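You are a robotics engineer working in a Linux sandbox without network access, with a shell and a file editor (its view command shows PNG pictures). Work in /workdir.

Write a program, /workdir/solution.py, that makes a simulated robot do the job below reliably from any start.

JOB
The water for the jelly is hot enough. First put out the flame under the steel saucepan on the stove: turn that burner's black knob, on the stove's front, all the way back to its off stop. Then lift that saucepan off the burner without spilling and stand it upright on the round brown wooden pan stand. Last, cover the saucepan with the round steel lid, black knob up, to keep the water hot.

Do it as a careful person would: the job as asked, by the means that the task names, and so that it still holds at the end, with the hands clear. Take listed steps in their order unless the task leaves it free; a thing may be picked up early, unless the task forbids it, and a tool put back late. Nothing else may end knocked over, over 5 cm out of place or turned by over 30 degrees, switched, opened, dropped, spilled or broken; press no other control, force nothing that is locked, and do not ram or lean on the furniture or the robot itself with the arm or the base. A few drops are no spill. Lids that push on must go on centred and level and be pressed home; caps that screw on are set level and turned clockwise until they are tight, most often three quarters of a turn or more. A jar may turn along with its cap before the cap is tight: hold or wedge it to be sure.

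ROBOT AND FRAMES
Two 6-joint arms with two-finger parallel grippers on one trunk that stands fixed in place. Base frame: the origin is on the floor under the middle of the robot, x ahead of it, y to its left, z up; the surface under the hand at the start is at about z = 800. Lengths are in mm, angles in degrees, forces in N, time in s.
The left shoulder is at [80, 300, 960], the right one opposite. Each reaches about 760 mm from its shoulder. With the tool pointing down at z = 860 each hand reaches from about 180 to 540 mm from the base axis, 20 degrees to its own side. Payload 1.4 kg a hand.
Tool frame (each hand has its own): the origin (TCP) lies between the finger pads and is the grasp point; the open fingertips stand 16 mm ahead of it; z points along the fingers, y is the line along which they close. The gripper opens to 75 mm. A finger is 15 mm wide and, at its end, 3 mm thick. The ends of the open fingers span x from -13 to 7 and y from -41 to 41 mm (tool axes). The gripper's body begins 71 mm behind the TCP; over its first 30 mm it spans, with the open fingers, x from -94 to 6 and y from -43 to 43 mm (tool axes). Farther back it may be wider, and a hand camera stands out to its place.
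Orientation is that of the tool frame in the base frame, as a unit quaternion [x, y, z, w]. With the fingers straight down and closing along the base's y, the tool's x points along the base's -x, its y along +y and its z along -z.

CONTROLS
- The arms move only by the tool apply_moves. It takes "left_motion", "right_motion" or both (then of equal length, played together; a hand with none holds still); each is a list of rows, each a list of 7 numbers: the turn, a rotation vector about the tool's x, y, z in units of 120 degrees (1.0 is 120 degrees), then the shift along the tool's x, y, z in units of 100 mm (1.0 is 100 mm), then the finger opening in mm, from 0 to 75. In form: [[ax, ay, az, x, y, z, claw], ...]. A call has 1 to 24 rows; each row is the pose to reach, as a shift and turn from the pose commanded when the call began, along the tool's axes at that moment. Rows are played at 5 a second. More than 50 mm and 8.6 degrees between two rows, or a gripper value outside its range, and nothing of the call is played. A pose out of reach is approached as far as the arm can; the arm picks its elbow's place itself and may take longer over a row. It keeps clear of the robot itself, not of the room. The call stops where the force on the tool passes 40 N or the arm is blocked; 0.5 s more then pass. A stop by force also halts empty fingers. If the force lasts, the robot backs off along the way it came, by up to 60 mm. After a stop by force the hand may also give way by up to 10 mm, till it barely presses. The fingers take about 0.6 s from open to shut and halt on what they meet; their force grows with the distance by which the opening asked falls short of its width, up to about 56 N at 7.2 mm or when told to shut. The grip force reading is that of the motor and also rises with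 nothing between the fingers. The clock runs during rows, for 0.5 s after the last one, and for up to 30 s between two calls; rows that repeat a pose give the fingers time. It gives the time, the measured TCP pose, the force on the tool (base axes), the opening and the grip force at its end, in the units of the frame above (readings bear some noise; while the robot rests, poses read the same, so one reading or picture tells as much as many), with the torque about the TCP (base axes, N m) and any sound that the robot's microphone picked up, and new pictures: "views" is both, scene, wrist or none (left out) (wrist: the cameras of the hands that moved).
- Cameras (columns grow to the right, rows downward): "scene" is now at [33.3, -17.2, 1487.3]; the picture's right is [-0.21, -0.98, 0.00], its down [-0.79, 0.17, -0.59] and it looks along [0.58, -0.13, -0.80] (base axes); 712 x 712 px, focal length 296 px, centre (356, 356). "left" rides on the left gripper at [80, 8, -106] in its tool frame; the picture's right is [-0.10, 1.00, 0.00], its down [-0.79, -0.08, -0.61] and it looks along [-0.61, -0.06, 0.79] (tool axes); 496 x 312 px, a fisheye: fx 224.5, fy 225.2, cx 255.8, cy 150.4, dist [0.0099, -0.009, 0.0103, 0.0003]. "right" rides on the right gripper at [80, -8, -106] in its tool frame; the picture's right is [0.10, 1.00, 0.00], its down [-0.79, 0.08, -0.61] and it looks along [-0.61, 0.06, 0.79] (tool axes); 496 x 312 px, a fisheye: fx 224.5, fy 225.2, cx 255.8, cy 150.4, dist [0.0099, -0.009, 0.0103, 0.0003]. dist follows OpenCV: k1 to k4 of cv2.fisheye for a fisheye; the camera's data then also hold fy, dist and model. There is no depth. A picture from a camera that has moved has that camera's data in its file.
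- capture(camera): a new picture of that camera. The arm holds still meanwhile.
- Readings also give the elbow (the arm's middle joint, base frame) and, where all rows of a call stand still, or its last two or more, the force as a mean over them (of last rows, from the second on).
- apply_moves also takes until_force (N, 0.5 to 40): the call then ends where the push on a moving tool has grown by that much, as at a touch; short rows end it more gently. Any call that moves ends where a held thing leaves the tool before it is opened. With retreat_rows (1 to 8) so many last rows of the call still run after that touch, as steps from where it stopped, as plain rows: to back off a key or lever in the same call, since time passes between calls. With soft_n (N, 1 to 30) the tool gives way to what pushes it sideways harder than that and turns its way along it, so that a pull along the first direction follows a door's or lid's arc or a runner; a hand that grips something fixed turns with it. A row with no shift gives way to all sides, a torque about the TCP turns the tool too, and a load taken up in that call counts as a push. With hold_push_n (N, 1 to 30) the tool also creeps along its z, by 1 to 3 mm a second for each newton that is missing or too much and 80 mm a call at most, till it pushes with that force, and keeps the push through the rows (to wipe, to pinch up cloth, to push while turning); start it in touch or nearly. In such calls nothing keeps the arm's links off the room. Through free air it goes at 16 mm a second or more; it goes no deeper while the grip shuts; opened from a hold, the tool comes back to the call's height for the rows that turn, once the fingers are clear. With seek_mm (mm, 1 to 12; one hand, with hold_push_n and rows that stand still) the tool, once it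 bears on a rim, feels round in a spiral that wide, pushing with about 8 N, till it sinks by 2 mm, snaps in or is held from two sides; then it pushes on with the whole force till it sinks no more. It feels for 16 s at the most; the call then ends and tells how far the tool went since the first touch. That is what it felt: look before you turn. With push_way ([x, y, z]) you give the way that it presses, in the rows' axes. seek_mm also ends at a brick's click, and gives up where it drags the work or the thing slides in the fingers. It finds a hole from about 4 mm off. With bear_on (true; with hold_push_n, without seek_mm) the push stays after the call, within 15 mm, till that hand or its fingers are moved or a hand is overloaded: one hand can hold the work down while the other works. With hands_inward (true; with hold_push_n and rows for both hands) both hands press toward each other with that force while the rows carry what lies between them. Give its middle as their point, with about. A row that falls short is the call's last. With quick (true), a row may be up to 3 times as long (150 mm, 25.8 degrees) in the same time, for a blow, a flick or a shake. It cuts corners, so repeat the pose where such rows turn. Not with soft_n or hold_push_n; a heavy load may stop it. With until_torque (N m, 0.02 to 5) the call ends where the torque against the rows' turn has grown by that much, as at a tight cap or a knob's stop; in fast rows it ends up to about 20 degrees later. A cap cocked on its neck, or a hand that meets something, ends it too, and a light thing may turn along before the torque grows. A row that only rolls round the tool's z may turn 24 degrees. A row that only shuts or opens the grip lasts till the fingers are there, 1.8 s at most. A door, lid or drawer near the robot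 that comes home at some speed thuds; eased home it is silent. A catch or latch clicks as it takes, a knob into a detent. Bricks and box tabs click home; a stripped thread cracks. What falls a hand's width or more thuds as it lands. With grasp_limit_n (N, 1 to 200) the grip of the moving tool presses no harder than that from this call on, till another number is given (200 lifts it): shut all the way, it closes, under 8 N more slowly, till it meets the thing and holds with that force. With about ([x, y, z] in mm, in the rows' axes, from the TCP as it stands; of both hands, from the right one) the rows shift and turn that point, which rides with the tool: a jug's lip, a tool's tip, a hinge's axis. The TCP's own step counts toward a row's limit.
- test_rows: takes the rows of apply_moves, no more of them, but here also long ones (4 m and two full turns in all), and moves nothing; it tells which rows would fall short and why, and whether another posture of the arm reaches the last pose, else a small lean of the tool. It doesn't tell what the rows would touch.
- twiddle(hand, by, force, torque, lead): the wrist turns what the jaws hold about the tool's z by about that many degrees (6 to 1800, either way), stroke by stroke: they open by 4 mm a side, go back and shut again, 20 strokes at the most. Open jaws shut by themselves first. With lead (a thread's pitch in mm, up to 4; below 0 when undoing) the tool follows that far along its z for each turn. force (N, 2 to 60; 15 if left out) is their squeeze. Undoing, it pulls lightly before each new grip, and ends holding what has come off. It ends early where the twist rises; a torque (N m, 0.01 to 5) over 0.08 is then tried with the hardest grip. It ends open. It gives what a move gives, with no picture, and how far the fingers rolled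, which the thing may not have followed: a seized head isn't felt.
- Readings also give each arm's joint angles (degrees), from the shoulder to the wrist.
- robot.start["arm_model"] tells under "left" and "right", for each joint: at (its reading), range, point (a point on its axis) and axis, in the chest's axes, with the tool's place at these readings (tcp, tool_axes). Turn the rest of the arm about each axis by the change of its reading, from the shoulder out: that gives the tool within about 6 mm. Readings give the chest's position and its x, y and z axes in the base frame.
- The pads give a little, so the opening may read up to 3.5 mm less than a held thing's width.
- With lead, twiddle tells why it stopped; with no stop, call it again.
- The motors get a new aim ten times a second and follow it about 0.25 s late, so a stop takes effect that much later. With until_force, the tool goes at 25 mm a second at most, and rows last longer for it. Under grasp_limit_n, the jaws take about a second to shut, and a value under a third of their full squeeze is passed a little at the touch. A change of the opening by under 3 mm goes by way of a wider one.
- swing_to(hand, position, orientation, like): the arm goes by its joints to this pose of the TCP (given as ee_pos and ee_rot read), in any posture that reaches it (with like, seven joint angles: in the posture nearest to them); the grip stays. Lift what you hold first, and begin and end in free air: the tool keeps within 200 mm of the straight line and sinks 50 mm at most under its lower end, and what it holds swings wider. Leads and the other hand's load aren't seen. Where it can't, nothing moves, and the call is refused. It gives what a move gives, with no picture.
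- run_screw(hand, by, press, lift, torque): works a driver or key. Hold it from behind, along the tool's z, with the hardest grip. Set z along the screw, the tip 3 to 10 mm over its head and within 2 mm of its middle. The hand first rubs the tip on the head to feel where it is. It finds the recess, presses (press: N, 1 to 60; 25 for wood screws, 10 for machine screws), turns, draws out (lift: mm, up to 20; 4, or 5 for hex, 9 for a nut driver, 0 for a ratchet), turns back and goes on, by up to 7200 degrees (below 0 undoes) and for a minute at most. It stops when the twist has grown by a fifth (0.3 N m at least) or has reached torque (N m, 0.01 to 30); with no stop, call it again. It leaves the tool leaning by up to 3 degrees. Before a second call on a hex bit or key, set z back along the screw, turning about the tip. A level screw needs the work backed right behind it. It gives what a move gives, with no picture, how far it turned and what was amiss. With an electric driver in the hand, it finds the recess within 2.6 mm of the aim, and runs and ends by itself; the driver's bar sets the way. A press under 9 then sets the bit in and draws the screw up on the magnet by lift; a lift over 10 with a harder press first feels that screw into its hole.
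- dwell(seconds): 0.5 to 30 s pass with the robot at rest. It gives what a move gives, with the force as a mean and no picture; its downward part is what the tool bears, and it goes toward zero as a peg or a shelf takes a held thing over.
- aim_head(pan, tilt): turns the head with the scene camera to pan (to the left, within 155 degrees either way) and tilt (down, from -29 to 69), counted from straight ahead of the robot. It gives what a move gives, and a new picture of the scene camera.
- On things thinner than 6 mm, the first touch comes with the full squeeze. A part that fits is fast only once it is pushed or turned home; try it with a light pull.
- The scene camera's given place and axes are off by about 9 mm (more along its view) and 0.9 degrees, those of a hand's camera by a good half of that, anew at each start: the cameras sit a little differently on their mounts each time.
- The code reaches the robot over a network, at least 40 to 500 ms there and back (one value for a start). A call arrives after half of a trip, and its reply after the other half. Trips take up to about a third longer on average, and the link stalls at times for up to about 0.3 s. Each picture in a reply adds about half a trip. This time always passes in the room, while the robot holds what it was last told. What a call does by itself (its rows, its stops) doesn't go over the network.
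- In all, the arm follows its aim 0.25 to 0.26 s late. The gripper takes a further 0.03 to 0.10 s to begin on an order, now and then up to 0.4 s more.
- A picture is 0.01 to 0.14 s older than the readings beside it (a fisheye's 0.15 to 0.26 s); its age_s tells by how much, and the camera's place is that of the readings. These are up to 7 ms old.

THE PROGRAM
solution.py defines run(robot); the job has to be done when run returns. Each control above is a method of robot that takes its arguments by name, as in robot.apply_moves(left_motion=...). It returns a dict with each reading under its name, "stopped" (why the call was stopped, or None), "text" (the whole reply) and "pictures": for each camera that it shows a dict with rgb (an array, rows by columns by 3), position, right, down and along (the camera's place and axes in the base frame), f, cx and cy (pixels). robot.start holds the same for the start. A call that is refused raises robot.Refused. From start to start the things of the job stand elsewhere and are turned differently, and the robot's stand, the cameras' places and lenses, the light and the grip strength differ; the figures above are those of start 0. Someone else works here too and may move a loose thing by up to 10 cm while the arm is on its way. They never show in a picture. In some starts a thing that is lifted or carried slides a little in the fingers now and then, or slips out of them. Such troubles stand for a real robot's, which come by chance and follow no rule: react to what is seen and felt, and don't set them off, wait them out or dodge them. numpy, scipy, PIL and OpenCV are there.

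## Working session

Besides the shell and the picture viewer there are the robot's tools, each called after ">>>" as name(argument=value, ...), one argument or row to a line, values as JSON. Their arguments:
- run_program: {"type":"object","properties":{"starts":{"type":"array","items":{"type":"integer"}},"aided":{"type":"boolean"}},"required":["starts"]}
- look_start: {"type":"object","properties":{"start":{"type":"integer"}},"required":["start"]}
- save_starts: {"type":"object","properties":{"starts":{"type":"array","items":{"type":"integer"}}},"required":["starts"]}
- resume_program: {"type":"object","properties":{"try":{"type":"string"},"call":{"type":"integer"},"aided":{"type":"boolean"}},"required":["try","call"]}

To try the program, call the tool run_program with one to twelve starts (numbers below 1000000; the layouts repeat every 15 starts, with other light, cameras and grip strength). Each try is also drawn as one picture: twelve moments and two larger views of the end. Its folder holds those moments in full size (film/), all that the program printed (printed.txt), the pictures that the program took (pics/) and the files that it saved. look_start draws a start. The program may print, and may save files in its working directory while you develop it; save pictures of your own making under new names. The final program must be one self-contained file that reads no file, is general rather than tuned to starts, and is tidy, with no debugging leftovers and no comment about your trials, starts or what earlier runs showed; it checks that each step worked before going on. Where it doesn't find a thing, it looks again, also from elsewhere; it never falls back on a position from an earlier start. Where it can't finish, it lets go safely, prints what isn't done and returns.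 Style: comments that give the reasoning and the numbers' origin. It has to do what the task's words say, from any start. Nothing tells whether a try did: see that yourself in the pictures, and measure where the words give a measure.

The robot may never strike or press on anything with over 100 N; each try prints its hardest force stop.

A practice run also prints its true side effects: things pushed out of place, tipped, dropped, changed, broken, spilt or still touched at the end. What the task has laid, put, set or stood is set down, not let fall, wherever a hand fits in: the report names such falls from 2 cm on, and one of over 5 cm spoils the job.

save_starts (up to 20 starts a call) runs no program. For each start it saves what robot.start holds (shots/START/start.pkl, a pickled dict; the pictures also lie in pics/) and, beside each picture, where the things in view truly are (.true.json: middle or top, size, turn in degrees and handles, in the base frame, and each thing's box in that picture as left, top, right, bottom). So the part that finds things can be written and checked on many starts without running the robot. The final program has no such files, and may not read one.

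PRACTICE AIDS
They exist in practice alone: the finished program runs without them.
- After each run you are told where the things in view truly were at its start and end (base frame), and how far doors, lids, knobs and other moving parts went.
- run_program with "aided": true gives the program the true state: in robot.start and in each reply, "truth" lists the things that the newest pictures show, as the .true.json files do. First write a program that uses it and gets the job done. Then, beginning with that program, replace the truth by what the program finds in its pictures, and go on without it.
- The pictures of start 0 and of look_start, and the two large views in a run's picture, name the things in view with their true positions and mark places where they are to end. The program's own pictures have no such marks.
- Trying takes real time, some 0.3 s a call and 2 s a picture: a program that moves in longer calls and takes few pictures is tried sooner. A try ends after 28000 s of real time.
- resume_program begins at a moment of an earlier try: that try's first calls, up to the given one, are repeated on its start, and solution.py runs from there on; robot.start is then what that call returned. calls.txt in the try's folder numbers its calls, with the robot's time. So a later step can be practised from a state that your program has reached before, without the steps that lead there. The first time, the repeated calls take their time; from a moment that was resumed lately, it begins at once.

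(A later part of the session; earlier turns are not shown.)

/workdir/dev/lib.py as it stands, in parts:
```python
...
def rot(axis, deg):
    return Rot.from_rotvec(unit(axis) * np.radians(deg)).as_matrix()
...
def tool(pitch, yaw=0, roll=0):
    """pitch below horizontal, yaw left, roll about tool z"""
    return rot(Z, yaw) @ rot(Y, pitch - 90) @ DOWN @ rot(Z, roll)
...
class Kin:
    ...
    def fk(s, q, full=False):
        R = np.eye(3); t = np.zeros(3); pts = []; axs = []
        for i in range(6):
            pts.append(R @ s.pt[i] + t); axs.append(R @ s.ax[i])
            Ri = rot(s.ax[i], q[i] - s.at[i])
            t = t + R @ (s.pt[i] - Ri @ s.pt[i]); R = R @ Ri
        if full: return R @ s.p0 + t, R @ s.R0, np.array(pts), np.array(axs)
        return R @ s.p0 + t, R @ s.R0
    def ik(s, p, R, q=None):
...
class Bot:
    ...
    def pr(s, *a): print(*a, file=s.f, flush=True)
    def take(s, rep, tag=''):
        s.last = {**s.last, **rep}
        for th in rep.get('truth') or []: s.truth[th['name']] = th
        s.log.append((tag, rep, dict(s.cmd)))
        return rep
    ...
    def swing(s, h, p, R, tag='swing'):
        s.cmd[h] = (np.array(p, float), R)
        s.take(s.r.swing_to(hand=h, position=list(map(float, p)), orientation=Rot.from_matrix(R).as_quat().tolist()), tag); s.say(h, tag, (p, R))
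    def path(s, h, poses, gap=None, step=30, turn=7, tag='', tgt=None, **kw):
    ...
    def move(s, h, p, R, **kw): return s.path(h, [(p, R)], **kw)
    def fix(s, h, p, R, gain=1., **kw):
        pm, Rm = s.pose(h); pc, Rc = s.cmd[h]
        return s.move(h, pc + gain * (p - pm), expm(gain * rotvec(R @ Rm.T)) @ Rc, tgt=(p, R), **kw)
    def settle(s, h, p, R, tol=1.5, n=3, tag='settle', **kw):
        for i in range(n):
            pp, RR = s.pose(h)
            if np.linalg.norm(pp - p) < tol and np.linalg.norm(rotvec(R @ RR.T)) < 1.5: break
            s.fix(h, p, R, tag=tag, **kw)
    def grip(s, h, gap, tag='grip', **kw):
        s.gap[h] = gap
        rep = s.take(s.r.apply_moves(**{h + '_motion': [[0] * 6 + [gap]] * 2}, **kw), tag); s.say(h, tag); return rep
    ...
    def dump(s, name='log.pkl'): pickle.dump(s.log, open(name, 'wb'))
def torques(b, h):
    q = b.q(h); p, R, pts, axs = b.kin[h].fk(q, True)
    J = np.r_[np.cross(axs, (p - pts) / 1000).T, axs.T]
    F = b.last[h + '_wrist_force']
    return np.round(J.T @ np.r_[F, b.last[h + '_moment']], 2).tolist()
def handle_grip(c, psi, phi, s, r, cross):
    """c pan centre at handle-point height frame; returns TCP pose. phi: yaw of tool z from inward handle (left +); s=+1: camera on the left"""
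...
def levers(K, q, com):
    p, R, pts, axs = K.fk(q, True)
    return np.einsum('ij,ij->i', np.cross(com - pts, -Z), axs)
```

```bash
cd /workdir/dev && cat > e7.py <<'EOF'

def run(robot):
    L = pickle.load(open('/workdir/runs/007_start5/log.pkl', 'rb'))
    robot.start = {**L[0][1], **robot.start}
    b = Bot(robot); b.cmd = L[-1][2]; b.gap['right'] = 0
    h = 'right'; K = b.kin[h]
    def now(): t = b.truth['steel saucepan']; b.pr('   pan', t['centre'], t['tilt'], t['yaw'], t['foot_top_z'], t['handles'])
    p, R = handle_grip((716, 50), 177.3, 0, -1, 156, (-12, 0))
    com = R.T @ (np.array([708, 50, 950]) - p)
    kp = np.radians([80, 80, 80, 10, 10, 10])
    def cmd(p, R, W):
        q, e = K.ik(p, R, b.q(h)); l = levers(K, q, p + R @ com); t = W * l / 1000
        t[3:] -= np.clip(t[3:] * .5, -.6, .6)
        return q - t / kp, q, l
    for P, yaw in (([560, 45, 1075], 0), ([500, 30, 1075], 0), ([420, 0, 1075], 0), ([380, -20, 1075], 10), ([360, -30, 1075], 15), ([350, -30, 1075], 20), ([350, -30, 1075], 25), ([340, -30, 1075], 30), ([340, -30, 1075], 40), ([340, -30, 1040], 40)):
        R1 = rot(Z, yaw) @ R
        qc, q, l = cmd(np.array(P, float), R1, 10.3)
        b.move(h, *K.fk(qc), tag=f'mv', step=12, turn=2, tgt=(P, R1), views='scene')
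        b.take(robot.dwell(seconds=0.5)); b.pr('  tau', torques(b, h), b.q(h) - q, l); now()
    b.dump()
EOF
cat lib.py e7.py > ../solution.py
```

```text
(no output)
```

>>> resume_program(
  try="007_start5",
  call=16,
  aided=true,
)

```text
start 5: the program ran to its end; ended at 56 s after 20 calls; force stops 0; side effects: saucepan is still touched; picture: runs/008_start5/film.png
truly, at the start (base frame, mm): left burner knob middle [529.0, 53.0, 856.0], turned to 90.0 degrees (shut 0.0, open 140.0); steel saucepan middle [647.0, 56.0, 970.0], turned 175.0 degrees; wooden pan stand middle [424.0, 79.0, 807.0], turned -102.0 degrees; saucepan lid middle [346.0, -119.0, 816.0], turned 100.0 degrees; blue measuring spoon middle [394.0, -315.0, 808.0], turned 7.0 degrees; right burner knob middle [529.0, -302.0, 856.0], turned to 0.0 degrees (shut 0.0, open 140.0); round cake mould middle [595.0, 365.0, 829.0], turned -90.0 degrees; drip tray middle [707.0, -301.0, 884.0], turned -90.0 degrees; burner head middle [707.0, -301.0, 884.0], turned -90.0 degrees; pan support middle [707.0, -301.0, 901.0], turned -90.0 degrees; banana slice middle [546.0, 568.0, 818.0], turned -41.0 degrees; spoilt banana slice middle [584.0, 540.0, 809.0], turned 96.0 degrees; banana slice middle [546.0, 569.0, 809.0], turned -35.0 degrees; mango cube middle [604.0, 563.0, 825.0], turned -153.0 degrees; mango cube middle [604.0, 561.0, 812.0], turned -151.0 degrees; mango cube middle [632.0, 541.0, 827.0], turned -113.0 degrees
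truly, at the end (base frame, mm): left burner knob middle [529.0, 53.0, 856.0], turned to 90.0 degrees (shut 0.0, open 140.0); steel saucepan middle [396.0, 25.0, 990.0], turned -141.0 degrees; wooden pan stand middle [424.0, 79.0, 807.0], turned -102.0 degrees; saucepan lid middle [346.0, -119.0, 816.0], turned 100.0 degrees; round cake mould middle [595.0, 365.0, 829.0], turned -90.0 degrees; banana slice middle [546.0, 568.0, 818.0], turned -41.0 degrees; spoilt banana slice middle [584.0, 540.0, 809.0], turned 96.0 degrees; banana slice middle [546.0, 569.0, 809.0], turned -35.0 degrees; mango cube middle [604.0, 563.0, 825.0], turned -153.0 degrees; mango cube middle [604.0, 561.0, 812.0], turned -151.0 degrees; mango cube middle [632.0, 541.0, 827.0], turned -113.0 degrees; mango cube middle [631.0, 541.0, 813.0], turned -120.0 degrees; banana slice middle [577.0, 593.0, 816.0], turned -34.0 degrees; banana slice middle [542.0, 613.0, 818.0], turned -84.0 degrees; banana slice middle [543.0, 611.0, 809.0], turned -76.0 degrees; mango cube middle [628.0, 564.0, 812.0], turned -69.0 degrees
truly, parts that move: left burner knob turns from 0 (shut) to 140 (open) degrees: 90 at the start, 90 to 90 on the way, 90 at the end; right burner knob turns from 0 (shut) to 140 (open) degrees: 0 at the start, 0 to 0 on the way, 0 at the end
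```

```bash
cd /workdir/runs/008*; cat dev.txt | sed 's/  */ /g; s/F=.*gap/gap/' | cut -c1-190
```

```text
mv t=24.8 p=[ 557.2 51.4 1032.3] err [ -2.8 6.4 -42.7] [-3.5 7.1 3.7] gap=13.7 g=58.0 dq=[ 0. -0. 0. 0.1 0. 0. ] stopped in row 3 (right hand): the arm was blocked; the commanded pose
 tau [0.48, 2.01, 1.52, 0.73, -0.44, 0.12] [-0.1 1.5 1.1 5.7 -4.6 1.8] [ -0.1 667.2 486. 234.2 -92.9 31.5]
 pan [640.0, 68.0, 983.0] 9 -177.0 [904.0, 1062.0] [[563.0, 64.0, 1027.0]]
mv t=29.1 p=[ 497.9 29.5 1102.9] err [-2.1 -0.5 27.9] [ 3.8 -5.6 -1. ] gap=14.1 g=57.7 dq=[-0.5 -2.9 -4.7 -0.6 1. 2.2] 
 tau [1.41, 5.1, 2.72, 1.37, -1.61, 0.12] [ 0.5 -1.5 1.3 -8.5 2.1 -3.1] [ -0.1 597.7 460.9 212.7 -106.2 31.5]
 pan [589.0, 45.0, 1069.0] 6 179.0 [995.0, 1142.0] [[505.0, 42.0, 1097.0]]
mv t=32.7 p=[ 418.2 1.4 1094.5] err [-1.8 1.4 19.5] [ 3. -6.5 -1.8] gap=14.1 g=58.0 dq=[-0.7 -3.8 -5.3 6.5 0.3 5.4] 
 tau [1.03, 4.76, 2.52, 1.2, -1.68, 0.16] [ 0.7 0.1 2.2 -13.6 3.9 -6.3] [ -0.1 496. 420.7 177.5 -131.9 31.5]
 pan [510.0, 15.0, 1064.0] 7 178.0 [987.0, 1140.0] [[426.0, 13.0, 1091.0]]
mv t=35.6 p=[ 376.8 -17.2 1096. ] err [-3.2 2.8 21. ] [ 4.6 -7. -2.4] gap=14.1 g=58.2 dq=[-1.4 -4.5 -5.3 5.4 -1.8 4.6] 
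 tau [0.64, 4.6, 2.85, 1.52, -1.28, 0.25] [ 1.4 1.1 1.9 -14.7 4.9 -5.5] [ -0.1 466.9 453.8 215.7 -104.3 31.5]
 pan [466.0, 11.0, 1067.0] 8 -173.0 [989.0, 1145.0] [[383.0, -5.0, 1093.0]]
mv t=38.0 p=[ 357.4 -26.1 1094.7] err [-2.6 3.9 19.7] [ 4.9 -7.3 -2.1] gap=14.1 g=58.5 dq=[-1.6 -5.1 -5.8 5.8 -2. 4.9] 
 tau [0.66, 4.4, 3.13, 1.74, -1.1, 0.25] [ 1.6 1.6 2.4 -16.2 4.8 -5.8] [ -0.1 452. 470.6 233.1 -93.5 31.5]
 pan [444.0, 10.0, 1066.0] 8 -168.0 [987.0, 1146.0] [[362.0, -13.0, 1092.0]]
mv t=40.4 p=[ 346.7 -25.2 1093.7] err [-3.3 4.8 18.7] [ 4.9 -7.5 -2.1] gap=14.1 g=58.1 dq=[-1.8 -5.6 -6.4 5.3 -2.5 4.9] 
 tau [0.77, 4.32, 3.08, 1.85, -1.1, 0.23] [ 1.8 2.2 2.7 -16.8 4.9 -5.8] [ -0.1 454.5 491.3 253.8 -81.8 31.5]
 pan [431.0, 18.0, 1066.0] 9 -162.0 [984.0, 1147.0] [[351.0, -11.0, 1090.0]]
mv t=42.8 p=[ 344. -22.1 1096.7] err [-6. 7.9 21.7] [ 5.6 -7.8 -1.2] gap=14.2 g=58.1 dq=[-2.6 -5.4 -6.7 3.5 -2.6 4.4] 
 tau [0.85, 4.73, 3.67, 2.22, -0.98, 0.32] [ 2.6 2. 2.9 -16.7 4.7 -5.3] [ -0.1 469. 519.2 281.8 -67.3 31.5]
 pan [422.0, 32.0, 1068.0] 9 -156.0 [986.0, 1151.0] [[346.0, -6.0, 1093.0]]
mv t=45.2 p=[ 334.9 -23.7 1098.5] err [-5.1 6.3 23.5] [ 5.9 -8. -1.9] gap=14.2 g=57.6 dq=[-2.7 -5.7 -6.9 2.6 -3.6 4.1] 
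 tau [0.61, 4.35, 3.61, 2.21, -0.78, 0.33] [ 2.7 2.2 2.9 -16.9 5.3 -4.9] [ -0.1 471.6 539.4 301. -57.9 31.5]
 pan [411.0, 34.0, 1070.0] 10 -152.0 [986.0, 1154.0] [[337.0, -9.0, 1094.0]]
mv t=48.9 p=[319. -33.3 999.8] err [-21. -3.3 -75.2] [-13. 3.3 2.1] gap=14.4 g=58.4 dq=[-0. -0.1 0. -0. 0. 0.1] stopped in row 6 (right hand): the arm was blocked; the commanded pose
 tau [0.53, 3.55, 4.21, 2.59, -0.58, 0.1] [ 3.6 4.3 6.8 0.1 2.1 -3. ] [ -0.1 497.2 587.7 347.7 -34.8 31.5]
 pan [372.0, 28.0, 937.0] 19 -138.0 [833.0, 1041.0] [[319.0, -17.0, 992.0]]
mv t=55.0 p=[ 336.7 -45.4 1042.3] err [ -3.3 -15.4 2.3] [ 0.1 -0.9 -2.6] gap=14.2 g=58.3 dq=[ 0. -0.1 0. 0.1 -0.1 -0. ] stopped in row 19 (right hand): the arm was blocked; the commanded pos
 tau [0.55, 4.23, 4.61, 2.9, -0.57, 0.14] [ 0.3 -2.6 2.1 0.5 2.1 0.1] [ -0.1 497.2 570.4 347.7 -34.8 31.5]
 pan [396.0, 25.0, 990.0] 7 -141.0 [918.0, 1063.0] [[336.0, -26.0, 1031.0]]
```

```bash
cd /workdir/dev && cat >> lib.py <<'EOF'
def smooth(n): t = np.linspace(0, 1, n + 1)[1:]; return (1 - np.cos(np.pi * t)) / 2
def loaded(K, p, R, com, q0, frac=1.):
    q, e = K.ik(p, R, q0); l = levers(K, q, p + R @ com); t = 8.4 * frac * l / 1000
    t[3:] -= np.clip(t[3:] * .3, -.4, .4)
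    return K.fk(q - t / np.radians([80, 80, 80, 10, 10, 10])), q, l, e
EOF
cat > e8.py <<'EOF'

def run(robot):
    b = Bot(robot)
    T = b.truth
    hd = np.array(T['steel saucepan']['handles'][0]); c = hd[:2] + [150, -7]
    h = 'right'; K = b.kin[h]
    def now(): t = b.truth['steel saucepan']; b.pr('   pan', t['centre'], t['tilt'], t['yaw'], t['foot_top_z'], t['handles'])
    b.move(h, [400, -300, 1020], tool(60), tag='up')
    b.swing('left', [330, 420, 1000], tool(70, 20))
    p, R = handle_grip(c, 177.3, 0, -1, 156, (-12, 0))
    b.swing(h, p - 110 * R[:, 2], R, tag='pre'); b.grip(h, 60)
    b.move(h, p - 70 * R[:, 2], R, tag='pre'); b.settle(h, p - 70 * R[:, 2], R, n=1)
    b.fix(h, p, R, tag='in')
    b.grip(h, 0, views='both'); now()
    p, R = b.pose(h)
    C = np.array([c[0] - 8, c[1], 950]); com = R.T @ (C - p)
    def carry(states, tag):
        q = b.q(h); rows = []; ls = []
        for C, yaw, fr in states:
            R1 = rot(Z, yaw) @ R; p1 = C - R1 @ com
            pose, q, l, e = loaded(K, p1, R1, com, q, fr); rows.append(pose); ls.append(int(l[3]))
        b.pr(tag, len(rows), ls, q)
        b.path(h, rows, step=50, turn=8.6, tag=tag, tgt=(p1, R1), views='scene'); b.pr('  tau', torques(b, h), b.q(h) - q, l); now()
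    C1 = C + [0, 0, 70]; C2 = np.array([540, -150, 1020.])
    st = [(C, 0, f) for f in (.35, .7, 1)] + [(C + (C1 - C) * s, 0, 1) for s in (.2, .45, .7, .9, 1)] + [(C1 + (C2 - C1) * s, -25 * s, 1) for s in smooth(16)]
    carry(st, 'lift')
    if b.last['stopped']: return b.dump()
    C3 = np.array([400, 190, 1020.])
    carry([(C2 + (C3 - C2) * s, -25 + 125 * s, 1) for s in (np.arange(1, 25) / 24 * .6 + .4 * smooth(24))], 'swing')
    if b.last['stopped']: return b.dump()
    carry([(C3, 100 - 2 * s, 1) for s in range(1, 4)], 'static')
    y = 94
    while not b.last['stopped'] and y > 50:
        y -= 4
        carry([(C3, y + 2, 1), (C3, y, 1), (C3, y, 1), (C3, y, 1), (C3, y, 1), (C3, y, 1)], 'static')
    b.dump()
EOF
cat lib.py e8.py > ../solution.py
```

```text
(no output)
```

>>> run_program(
  starts=[6],
  aided=true,
)

```text
start 6: the program ran to its end; ended at 25 s after 11 calls; force stops 0; side effects: saucepan is still touched; something was spilt; picture: runs/009_start6/film.png
truly, at the start (base frame, mm): left burner knob middle [579.0, -197.0, 856.0], turned to 90.0 degrees (shut 0.0, open 140.0); steel saucepan middle [697.0, -194.0, 970.0], turned 175.0 degrees; wooden pan stand middle [368.0, 200.0, 807.0], turned -138.0 degrees; saucepan lid middle [427.0, -129.0, 816.0], turned 63.0 degrees; blue measuring spoon middle [444.0, -291.0, 808.0], turned 7.0 degrees; banana slice middle [596.0, 318.0, 818.0], turned -41.0 degrees; banana slice middle [596.0, 319.0, 809.0], turned -35.0 degrees; banana slice middle [592.0, 363.0, 818.0], turned -84.0 degrees; banana slice middle [593.0, 361.0, 809.0], turned -76.0 degrees; banana slice middle [602.0, 397.0, 818.0], turned 30.0 degrees; banana slice middle [627.0, 343.0, 816.0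], turned -34.0 degrees; banana slice middle [623.0, 345.0, 808.0], turned -27.0 degrees; spoilt banana slice middle [634.0, 290.0, 809.0], turned 96.0 degrees; mango cube middle [654.0, 313.0, 825.0], turned -153.0 degrees; mango cube middle [654.0, 311.0, 812.0], turned -151.0 degrees; mango cube middle [658.0, 340.0, 826.0], turned 87.0 degrees
truly, at the end (base frame, mm): left burner knob middle [579.0, -197.0, 856.0], turned to 90.0 degrees (shut 0.0, open 140.0); steel saucepan middle [398.0, 95.0, 910.0], turned -94.0 degrees; wooden pan stand middle [368.0, 200.0, 807.0], turned -138.0 degrees; saucepan lid middle [427.0, -129.0, 816.0], turned 63.0 degrees; round cake mould middle [645.0, 115.0, 829.0], turned -90.0 degrees; banana slice middle [592.0, 363.0, 818.0], turned -84.0 degrees; banana slice middle [602.0, 397.0, 818.0], turned 30.0 degrees; banana slice middle [593.0, 361.0, 809.0], turned -76.0 degrees; banana slice middle [596.0, 318.0, 818.0], turned -41.0 degrees; banana slice middle [596.0, 319.0, 809.0], turned -35.0 degrees; blue measuring spoon middle [444.0, -291.0, 808.0], turned 7.0 degrees; black grape middle [587.0, 570.0, 812.0], turned -111.0 degrees; green grape middle [599.0, 548.0, 812.0], turned 82.0 degrees; banana slice middle [627.0, 343.0, 816.0], turned -34.0 degrees; banana slice middle [623.0, 345.0, 808.0], turned -27.0 degrees; green grape middle [582.0, 593.0, 812.0], turned -24.0 degrees
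truly, parts that move: left burner knob turns from 0 (shut) to 140 (open) degrees: 90 at the start, 90 to 90 on the way, 90 at the end; right burner knob turns from 0 (shut) to 140 (open) degrees: 0 at the start, 0 to 0 on the way, 0 at the end
```

```bash
cd /workdir/runs/009*; tail -n +7 dev.txt | sed 's/  */ /g; s/F=.*gap/gap/' | cut -c1-190
```

```text
in t=9.2 p=[ 608. -204.9 1009.4] err [-1.8 -0.3 2.1] [ 0.3 -0.5 0.1] gap=60.0 g=0.0 dq=[-0.1 0.8 -1. 0.7 -0.2 -0.4] 
grip t=10.8 p=[ 608.1 -204.4 1005.1] gap=13.7 g=50.9 dq=[-0.1 0.6 -1. 0.2 0.1 -0.8] 
 pan [698.0, -192.0, 971.0] 4 178.0 [904.0, 1038.0] [[617.0, -192.0, 1005.0]]
lift 24 [345, 345, 345, 345, 345, 345, 345, 345, 343, 339, 330, 318, 302, 281, 255, 227, 196, 164, 133, 104, 77, 56, 41, 36] [ 55.9 19.1 91.5 42.7 165.2 -27. ]
lift t=16.9 p=[ 402.8 -90.8 1070.2] err [ 0.5 -0.2 -4.9] [1. 2. 1.3] gap=14.8 g=50.8 dq=[ 0.3 -1.2 -2.9 -0.1 13.9 0.2] 
 tau [-3.43, 2.61, 4.35, 1.52, -1.64, 0.32] [-0.3 -1. 1. -0.8 -2.8 -1. ] [ 0. 373.6 287.3 36.9 -279.8 32.6]
 pan [485.0, -114.0, 1027.0] 6 155.0 [954.0, 1099.0] [[413.0, -84.0, 1069.0]]
swing 24 [56, 77, 100, 124, 149, 177, 206, 238, 271, 305, 336, 362, 379, 385, 380, 366, 346, 323, 299, 275, 253, 232, 212, 195] [ 26.9 14.3 103.2 7.9 23.2 -118. ]
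swing t=22.6 p=[ 430.1 37.1 1061.2] err [ -0.3 -6. -13.9] [-2.3 6.1 -3.5] gap=14.8 g=51.0 dq=[ 0. -2.1 -4.8 -6.6 -8. -1.9] 
 tau [1.93, 4.52, 6.07, 2.78, 0.6, 0.32] [-0. -1. 2.1 -0.5 2.5 1.9] [ 0. 505.2 440.1 195. 163.6 32.7]
 pan [406.0, 128.0, 1008.0] 7 -85.0 [932.0, 1084.0] [[420.0, 53.0, 1053.0]]
static 3 [210, 225, 240] [ 29.4 7.7 113.3 -4.2 30.5 -113. ]
static t=24.8 p=[413.7 14.8 979.1] err [ -1.1 -26. -96. ] [-14.4 15.2 -7.6] gap=14.4 g=51.1 dq=[-0.1 -0. 0. -0. 0. 0. ] stopped in row 3 (right hand): the arm was blocked; the commanded pose
 tau [-0.57, 2.18, 2.6, 1.06, 0.66, -0.11] [-0.2 3.8 1.7 14.4 8.9 0.6] [ 0. 516.8 481.6 240.7 117.2 32.6]
 pan [398.0, 95.0, 910.0] 21 -94.0 [797.0, 1022.0] [[405.0, 30.0, 969.0]]
```

```bash
cd /workdir; ls -la . dev runs; cat dev/lib.py
```

```text
.:
total 40
drwxr-xr-x  7 agent agent 4096 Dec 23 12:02 .
drwxr-xr-x 22 root  root  4096 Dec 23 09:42 ..
drwxr-xr-x  3 agent agent 4096 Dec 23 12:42 dev
drwxr-xr-x  2 agent agent 4096 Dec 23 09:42 pics
drwxr-xr-x 11 agent agent 4096 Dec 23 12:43 runs
drwxr-xr-x 22 agent agent 4096 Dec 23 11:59 shots
-rw-r--r--  1 agent agent 9532 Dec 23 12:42 solution.py
drwxr-xr-x  3 agent agent 4096 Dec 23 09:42 start0

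dev:
total 80
drwxr-xr-x 3 agent agent 4096 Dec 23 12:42 .
drwxr-xr-x 7 agent agent 4096 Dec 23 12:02 ..
-rw-r--r-- 1 agent agent 1486 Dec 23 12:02 e1.py
-rw-r--r-- 1 agent agent 1349 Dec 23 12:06 e2.py
-rw-r--r-- 1 agent agent 1501 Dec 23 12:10 e3.py
-rw-r--r-- 1 agent agent 1399 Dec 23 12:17 e4.py
-rw-r--r-- 1 agent agent  961 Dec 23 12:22 e5.py
-rw-r--r-- 1 agent agent 1783 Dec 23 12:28 e6.py
-rw-r--r-- 1 agent agent 1208 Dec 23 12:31 e7.py
-rw-r--r-- 1 agent agent 1891 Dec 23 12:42 e8.py
drwxr-xr-x 2 agent agent 4096 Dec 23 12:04 img
-rw-r--r-- 1 agent agent 7641 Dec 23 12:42 lib.py
-rw-r--r-- 1 agent agent  749 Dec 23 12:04 mont.py
-rw-r--r-- 1 agent agent  416 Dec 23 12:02 t1.py
-rw-r--r-- 1 agent agent  536 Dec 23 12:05 t2.py
-rw-r--r-- 1 agent agent  694 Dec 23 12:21 t3.py
-rw-r--r-- 1 agent agent  533 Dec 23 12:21 t4.py
-rw-r--r-- 1 agent agent 1260 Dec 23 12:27 t5.py
-rw-r--r-- 1 agent agent  863 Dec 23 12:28 t6.py

runs:
total 44
drwxr-xr-x 11 agent agent 4096 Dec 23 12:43 .
drwxr-xr-x  7 agent agent 4096 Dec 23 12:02 ..
drwxr-xr-x  4 agent agent 4096 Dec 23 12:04 002_start0
drwxr-xr-x  4 agent agent 4096 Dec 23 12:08 003_start0
drwxr-xr-x  4 agent agent 4096 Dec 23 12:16 004_start0
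drwxr-xr-x  4 agent agent 4096 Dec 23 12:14 004_start6
drwxr-xr-x  4 agent agent 4096 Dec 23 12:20 005_start6
drwxr-xr-x  4 agent agent 4096 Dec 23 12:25 006_start6
drwxr-xr-x  4 agent agent 4096 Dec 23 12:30 007_start5
drwxr-xr-x  4 agent agent 4096 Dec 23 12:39 008_start5
drwxr-xr-x  4 agent agent 4096 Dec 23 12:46 009_start6
import numpy as np, cv2, pickle, json, os
from scipy.spatial.transform import Rotation as Rot
from scipy.optimize import least_squares
np.set_printoptions(precision=1, suppress=True, linewidth=170)

def unit(v):
    v = np.asarray(v, float); return v / np.linalg.norm(v)
def rot(axis, deg):
    return Rot.from_rotvec(unit(axis) * np.radians(deg)).as_matrix()
X, Y, Z = np.eye(3)
DOWN = np.diag([-1., 1., -1.])
def tool(pitch, yaw=0, roll=0):
    """pitch below horizontal, yaw left, roll about tool z"""
    return rot(Z, yaw) @ rot(Y, pitch - 90) @ DOWN @ rot(Z, roll)
def rotvec(R): return np.degrees(Rot.from_matrix(R).as_rotvec())

class Kin:
    def __init__(s, start, side):
        m = start['arm_model'][side]
        idx = [0, 1, 3, 4, 5, 6]
        C = np.array(start['chest axes']).T; c = np.array(start['chest position'])
        s.at = np.array(m['at'])[idx]; s.range = np.array(m['range'])[idx]
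        s.pt = np.array(m['point'])[idx] @ C.T + c
        s.ax = np.array(m['axis'])[idx] @ C.T
        s.p0 = C @ m['tcp'] + c; s.R0 = Rot.from_matrix(C @ np.array(m['tool_axes']).T).as_matrix()
    def fk(s, q, full=False):
        R = np.eye(3); t = np.zeros(3); pts = []; axs = []
        for i in range(6):
            pts.append(R @ s.pt[i] + t); axs.append(R @ s.ax[i])
            Ri = rot(s.ax[i], q[i] - s.at[i])
            t = t + R @ (s.pt[i] - Ri @ s.pt[i]); R = R @ Ri
        if full: return R @ s.p0 + t, R @ s.R0, np.array(pts), np.array(axs)
        return R @ s.p0 + t, R @ s.R0
    def ik(s, p, R, q=None):
        q = np.array(s.at if q is None else q, float)
        for _ in range(60):
            pp, RR, pts, axs = s.fk(q, True)
            e = np.r_[p - pp, 200 * np.radians(rotvec(R @ RR.T))]
            if np.linalg.norm(e) < .05: break
            J = np.r_[np.cross(axs, pp - pts).T, 200 * axs.T]
            d = np.degrees(np.linalg.solve(J.T @ J + 100 * np.eye(6), J.T @ e))
            d *= min(1, 20 / abs(d).max())
            q = np.clip(q + d, s.range[:, 0], s.range[:, 1])
        return q, np.linalg.norm(e)
    def margin(s, q): return min((q - s.range[:, 0]).min(), (s.range[:, 1] - q).min())

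def project(cam, P):
    P = np.asarray(P, float) - cam['position']
    x, y, z = P @ cam['right'], P @ cam['down'], P @ cam['along']
    if cam.get('model') == 'fisheye':
        r = np.hypot(x, y) + 1e-9; th = np.arctan2(r, z); k = cam['dist']
        d = th * (1 + k[0]*th**2 + k[1]*th**4 + k[2]*th**6 + k[3]*th**8) / r
        return np.stack([cam['cx'] + cam['f'] * x * d, cam['cy'] + cam['fy'] * y * d], -1)
    return np.stack([cam['cx'] + cam['f'] * x / z, cam['cy'] + cam['f'] * y / z], -1)
def ray(cam, uv):
    uv = np.asarray(uv, float)
    x = (uv[..., 0] - cam['cx']) / cam['f']; y = (uv[..., 1] - cam['cy']) / cam.get('fy', cam['f'])
    z = np.ones_like(x)
    if cam.get('model') == 'fisheye':
        d = np.hypot(x, y) + 1e-9; th = d.copy(); k = cam['dist']
        for _ in range(8): th = d / (1 + k[0]*th**2 + k[1]*th**4 + k[2]*th**6 + k[3]*th**8)
        x, y, z = x / d * np.sin(th), y / d * np.sin(th), np.cos(th)
    v = x[..., None] * cam['right'] + y[..., None] * cam['down'] + z[..., None] * cam['along']
    return v / np.linalg.norm(v, axis=-1, keepdims=True)


def expm(v): return Rot.from_rotvec(np.radians(v)).as_matrix()
class Bot:
    def __init__(s, robot):
        s.r = robot; s.last = robot.start; s.log = []
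        s.kin = {h: Kin(robot.start, h) for h in ('left', 'right')}
        s.gap = {'left': 75, 'right': 75}
        s.truth = {}; s.f = open('dev.txt', 'w')
        s.cmd = {h: s.pose(h) for h in s.gap}
        s.take(robot.start)
    def pr(s, *a): print(*a, file=s.f, flush=True)
    def take(s, rep, tag=''):
        s.last = {**s.last, **rep}
        for th in rep.get('truth') or []: s.truth[th['name']] = th
        s.log.append((tag, rep, dict(s.cmd)))
        return rep
    def pose(s, h): return np.array(s.last[h + '_ee_pos']), Rot.from_quat(s.last[h + '_ee_rot']).as_matrix()
    def q(s, h): return np.array(s.last[h + '_joint angles'])[[0, 1, 3, 4, 5, 6]]
    def say(s, h, tag, tgt=None):
        p, R = s.pose(h); L = s.last
        e = '' if tgt is None else f' err {p - tgt[0]} {rotvec(R @ tgt[1].T)}'
        s.pr(f"{tag} t={L['t']} p={p}{e} F={L[h+'_wrist_force']} M={L[h+'_moment']} gap={L[h+'_finger_gap']} g={L[h+'_gripper_force']} dq={s.kin[h].ik(*s.cmd[h], s.q(h))[0] - s.q(h)} {(L['stopped'] or '')[:70]}")
    def swing(s, h, p, R, tag='swing'):
        s.cmd[h] = (np.array(p, float), R)
        s.take(s.r.swing_to(hand=h, position=list(map(float, p)), orientation=Rot.from_matrix(R).as_quat().tolist()), tag); s.say(h, tag, (p, R))
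    def path(s, h, poses, gap=None, step=30, turn=7, tag='', tgt=None, **kw):
        if gap is not None: s.gap[h] = gap
        pts = []; pa, Ra = s.cmd[h]
        for p, R in poses:
            p = np.asarray(p, float); rv = rotvec(Ra.T @ R)
            n = max(1, int(np.ceil(max(np.linalg.norm(p - pa) / step, np.linalg.norm(rv) / turn))))
            pts += [(pa + (p - pa) * i / n, Ra @ expm(rv * i / n)) for i in range(1, n + 1)]
            pa, Ra = p, R
        for k in range(0, len(pts), 24):
            p0, R0 = s.cmd[h]
            rows = [[*map(float, rotvec(R0.T @ R) / 120), *map(float, R0.T @ (p - p0) / 100), s.gap[h]] for p, R in pts[k:k + 24]]
            s.cmd[h] = pts[k:k + 24][-1]
            rep = s.take(s.r.apply_moves(**{h + '_motion': rows}, **kw), tag)
            if rep['stopped']:
                s.cmd[h] = s.pose(h); break
        s.say(h, tag, tgt or (pa, Ra))
        return rep
    def move(s, h, p, R, **kw): return s.path(h, [(p, R)], **kw)
    def fix(s, h, p, R, gain=1., **kw):
        pm, Rm = s.pose(h); pc, Rc = s.cmd[h]
        return s.move(h, pc + gain * (p - pm), expm(gain * rotvec(R @ Rm.T)) @ Rc, tgt=(p, R), **kw)
    def settle(s, h, p, R, tol=1.5, n=3, tag='settle', **kw):
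        for i in range(n):
            pp, RR = s.pose(h)
            if np.linalg.norm(pp - p) < tol and np.linalg.norm(rotvec(R @ RR.T)) < 1.5: break
            s.fix(h, p, R, tag=tag, **kw)
    def grip(s, h, gap, tag='grip', **kw):
        s.gap[h] = gap
        rep = s.take(s.r.apply_moves(**{h + '_motion': [[0] * 6 + [gap]] * 2}, **kw), tag); s.say(h, tag); return rep
    def shot(s, c, tag=''):
        return s.take(s.r.capture(camera=c), tag)['pictures'][c]
    def dump(s, name='log.pkl'): pickle.dump(s.log, open(name, 'wb'))
def torques(b, h):
    q = b.q(h); p, R, pts, axs = b.kin[h].fk(q, True)
    J = np.r_[np.cross(axs, (p - pts) / 1000).T, axs.T]
    F = b.last[h + '_wrist_force']
    return np.round(J.T @ np.r_[F, b.last[h + '_moment']], 2).tolist()
def handle_grip(c, psi, phi, s, r, cross):
    """c pan centre at handle-point height frame; returns TCP pose. phi: yaw of tool z from inward handle (left +); s=+1: camera on the left"""
    out = rot(Z, psi) @ rot(Y, -13) @ X
    n = rot(Z, psi) @ rot(Y, -13) @ Z
    z = rot(n, phi) @ -out
    y = -s * n * -1
    x = np.cross(y, z)
    if np.cross(z, x) @ Z * s < 0: x, y = -x, -y
    R = np.c_[x, y, z]
    P = np.array([c[0], c[1], 1006.]) + rot(Z, psi) @ X * 150 + out * (r - 150)
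    return P - R @ [cross[0], 0, cross[1]], R
def levers(K, q, com):
    p, R, pts, axs = K.fk(q, True)
    return np.einsum('ij,ij->i', np.cross(com - pts, -Z), axs)
def smooth(n): t = np.linspace(0, 1, n + 1)[1:]; return (1 - np.cos(np.pi * t)) / 2
def loaded(K, p, R, com, q0, frac=1.):
    q, e = K.ik(p, R, q0); l = levers(K, q, p + R @ com); t = 8.4 * frac * l / 1000
    t[3:] -= np.clip(t[3:] * .3, -.4, .4)
    return K.fk(q - t / np.radians([80, 80, 80, 10, 10, 10])), q, l, e
```

```bash
cd /workdir; cat dev/e8.py; cat dev/t6.py; cat dev/mont.py; cat dev/t5.py
```

```text
def run(robot):
    b = Bot(robot)
    T = b.truth
    hd = np.array(T['steel saucepan']['handles'][0]); c = hd[:2] + [150, -7]
    h = 'right'; K = b.kin[h]
    def now(): t = b.truth['steel saucepan']; b.pr('   pan', t['centre'], t['tilt'], t['yaw'], t['foot_top_z'], t['handles'])
    b.move(h, [400, -300, 1020], tool(60), tag='up')
    b.swing('left', [330, 420, 1000], tool(70, 20))
    p, R = handle_grip(c, 177.3, 0, -1, 156, (-12, 0))
    b.swing(h, p - 110 * R[:, 2], R, tag='pre'); b.grip(h, 60)
    b.move(h, p - 70 * R[:, 2], R, tag='pre'); b.settle(h, p - 70 * R[:, 2], R, n=1)
    b.fix(h, p, R, tag='in')
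    b.grip(h, 0, views='both'); now()
    p, R = b.pose(h)
    C = np.array([c[0] - 8, c[1], 950]); com = R.T @ (C - p)
    def carry(states, tag):
        q = b.q(h); rows = []; ls = []
        for C, yaw, fr in states:
            R1 = rot(Z, yaw) @ R; p1 = C - R1 @ com
            pose, q, l, e = loaded(K, p1, R1, com, q, fr); rows.append(pose); ls.append(int(l[3]))
        b.pr(tag, len(rows), ls, q)
        b.path(h, rows, step=50, turn=8.6, tag=tag, tgt=(p1, R1), views='scene'); b.pr('  tau', torques(b, h), b.q(h) - q, l); now()
    C1 = C + [0, 0, 70]; C2 = np.array([540, -150, 1020.])
    st = [(C, 0, f) for f in (.35, .7, 1)] + [(C + (C1 - C) * s, 0, 1) for s in (.2, .45, .7, .9, 1)] + [(C1 + (C2 - C1) * s, -25 * s, 1) for s in smooth(16)]
    carry(st, 'lift')
    if b.last['stopped']: return b.dump()
    C3 = np.array([400, 190, 1020.])
    carry([(C2 + (C3 - C2) * s, -25 + 125 * s, 1) for s in (np.arange(1, 25) / 24 * .6 + .4 * smooth(24))], 'swing')
    if b.last['stopped']: return b.dump()
    carry([(C3, 100 - 2 * s, 1) for s in range(1, 4)], 'static')
    y = 94
    while not b.last['stopped'] and y > 50:
        y -= 4
        carry([(C3, y + 2, 1), (C3, y, 1), (C3, y, 1), (C3, y, 1), (C3, y, 1), (C3, y, 1)], 'static')
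    b.dump()
from lib import *
st=pickle.load(open('../shots/0/start.pkl','rb'))
K={h:Kin(st,h) for h in ('left','right')}
for c in [(766,-100),(766,0),(816,-150),(766,50),(716,50),(766,-200),(816,-250)]:
  com=np.array([c[0]-8,c[1],950])
  for h in K:
    out=[]
    for phi in (-75,-60,-45,-30,-15,0,15,30,45,60,75):
      for s in (1,-1):
        # pan on -x side when s*phi>0
        if abs(phi)<=15: r,cr=152,(-12,0)
        elif s*phi>0: r,cr=135,(-15,-15)
        else: r,cr=135,(-15,-15)
        p,R=handle_grip(c,177.3,phi,s,r,cr)
        q,e=K[h].ik(p,R,[20,30,90,-20,90,90*s if h=='right' else -90*s])
        if e>1: continue
        l=levers(K[h],q,com)
        out.append((abs(l[3]),phi,s,q.round().astype(int).tolist(),l[3:].round().astype(int).tolist()))
    out.sort()
    print(c,h)
    for o in out[:4]+[o for o in out if o[1]==0][:1]: print('    ',*o[1:])
import sys
from PIL import Image, ImageDraw
# usage: mont.py out cols scale gamma files...
out,cols,sc,g=sys.argv[1],int(sys.argv[2]),float(sys.argv[3]),float(sys.argv[4]); fs=sys.argv[5:]
ims=[]
for f in fs:
    crop=None
    if '@' in f: f,c=f.split('@'); crop=tuple(map(int,c.split(',')))
    im=Image.open(f).convert('RGB')
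    if crop: im=im.crop(crop)
    im=im.resize((int(im.width*sc),int(im.height*sc)),Image.BICUBIC).point(lambda v:int(255*(v/255)**g))
    ImageDraw.Draw(im).text((3,3),'/'.join(f.split('/')[-3:]),fill=(255,255,0)); ims.append(im)
w=max(i.width for i in ims);h=max(i.height for i in ims)
M=Image.new('RGB',(w*cols,h*((len(ims)+cols-1)//cols)))
for i,im in enumerate(ims): M.paste(im,((i%cols)*w,(i//cols)*h))
M.save(out)
from lib import *
from PIL import Image, ImageDraw
def ortho(cam, O, U, V, nu, nv, s):
    u,v=np.meshgrid(np.arange(nu)*s,np.arange(nv)*s)
    P=np.array(O,float)+u[...,None]*U+v[...,None]*V
    uv=project(cam,P).astype(np.float32)
    return cv2.remap(cam['rgb'],uv[...,0],uv[...,1],cv2.INTER_CUBIC)
def grid(im,u0,v0,su,sv,s):
    im=Image.fromarray((255*(im/255)**.6).astype(np.uint8)); d=ImageDraw.Draw(im)
    for k in range(0,im.width,int(50/s)): d.line([k,0,k,im.height],fill=(255,255,0)); d.text((k+2,2),str(int(u0+su*k*s)),fill=(255,0,0))
    for k in range(0,im.height,int(50/s)): d.line([0,k,im.width,k],fill=(255,255,0)); d.text((2,k+2),str(int(v0+sv*k*s)),fill=(255,0,0))
    return im
if __name__=='__main__':
    L=pickle.load(open('../runs/004_start6/log.pkl','rb'))
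    cams=[r['pictures']['left'] for t,r in L if 'left' in r.get('pictures',{})]
    L2=pickle.load(open('../runs/002_start0/log.pkl','rb'))
    cams2=[r['pictures']['left'] for t,r in L2 if 'left' in r.get('pictures',{})]
    s=1/3
    a=grid(ortho(cams[1],[350,-195,1100],X,-Z,1500,900,s),350,1100,1,-1,s)
    b=grid(ortho(cams2[2],[350,-98,1100],X,-Z,1500,900,s),350,1100,1,-1,s)
    M=Image.new('RGB',(1500,1800)); M.paste(a,(0,0)); M.paste(b,(0,900)); M.save('img/a.png')
```

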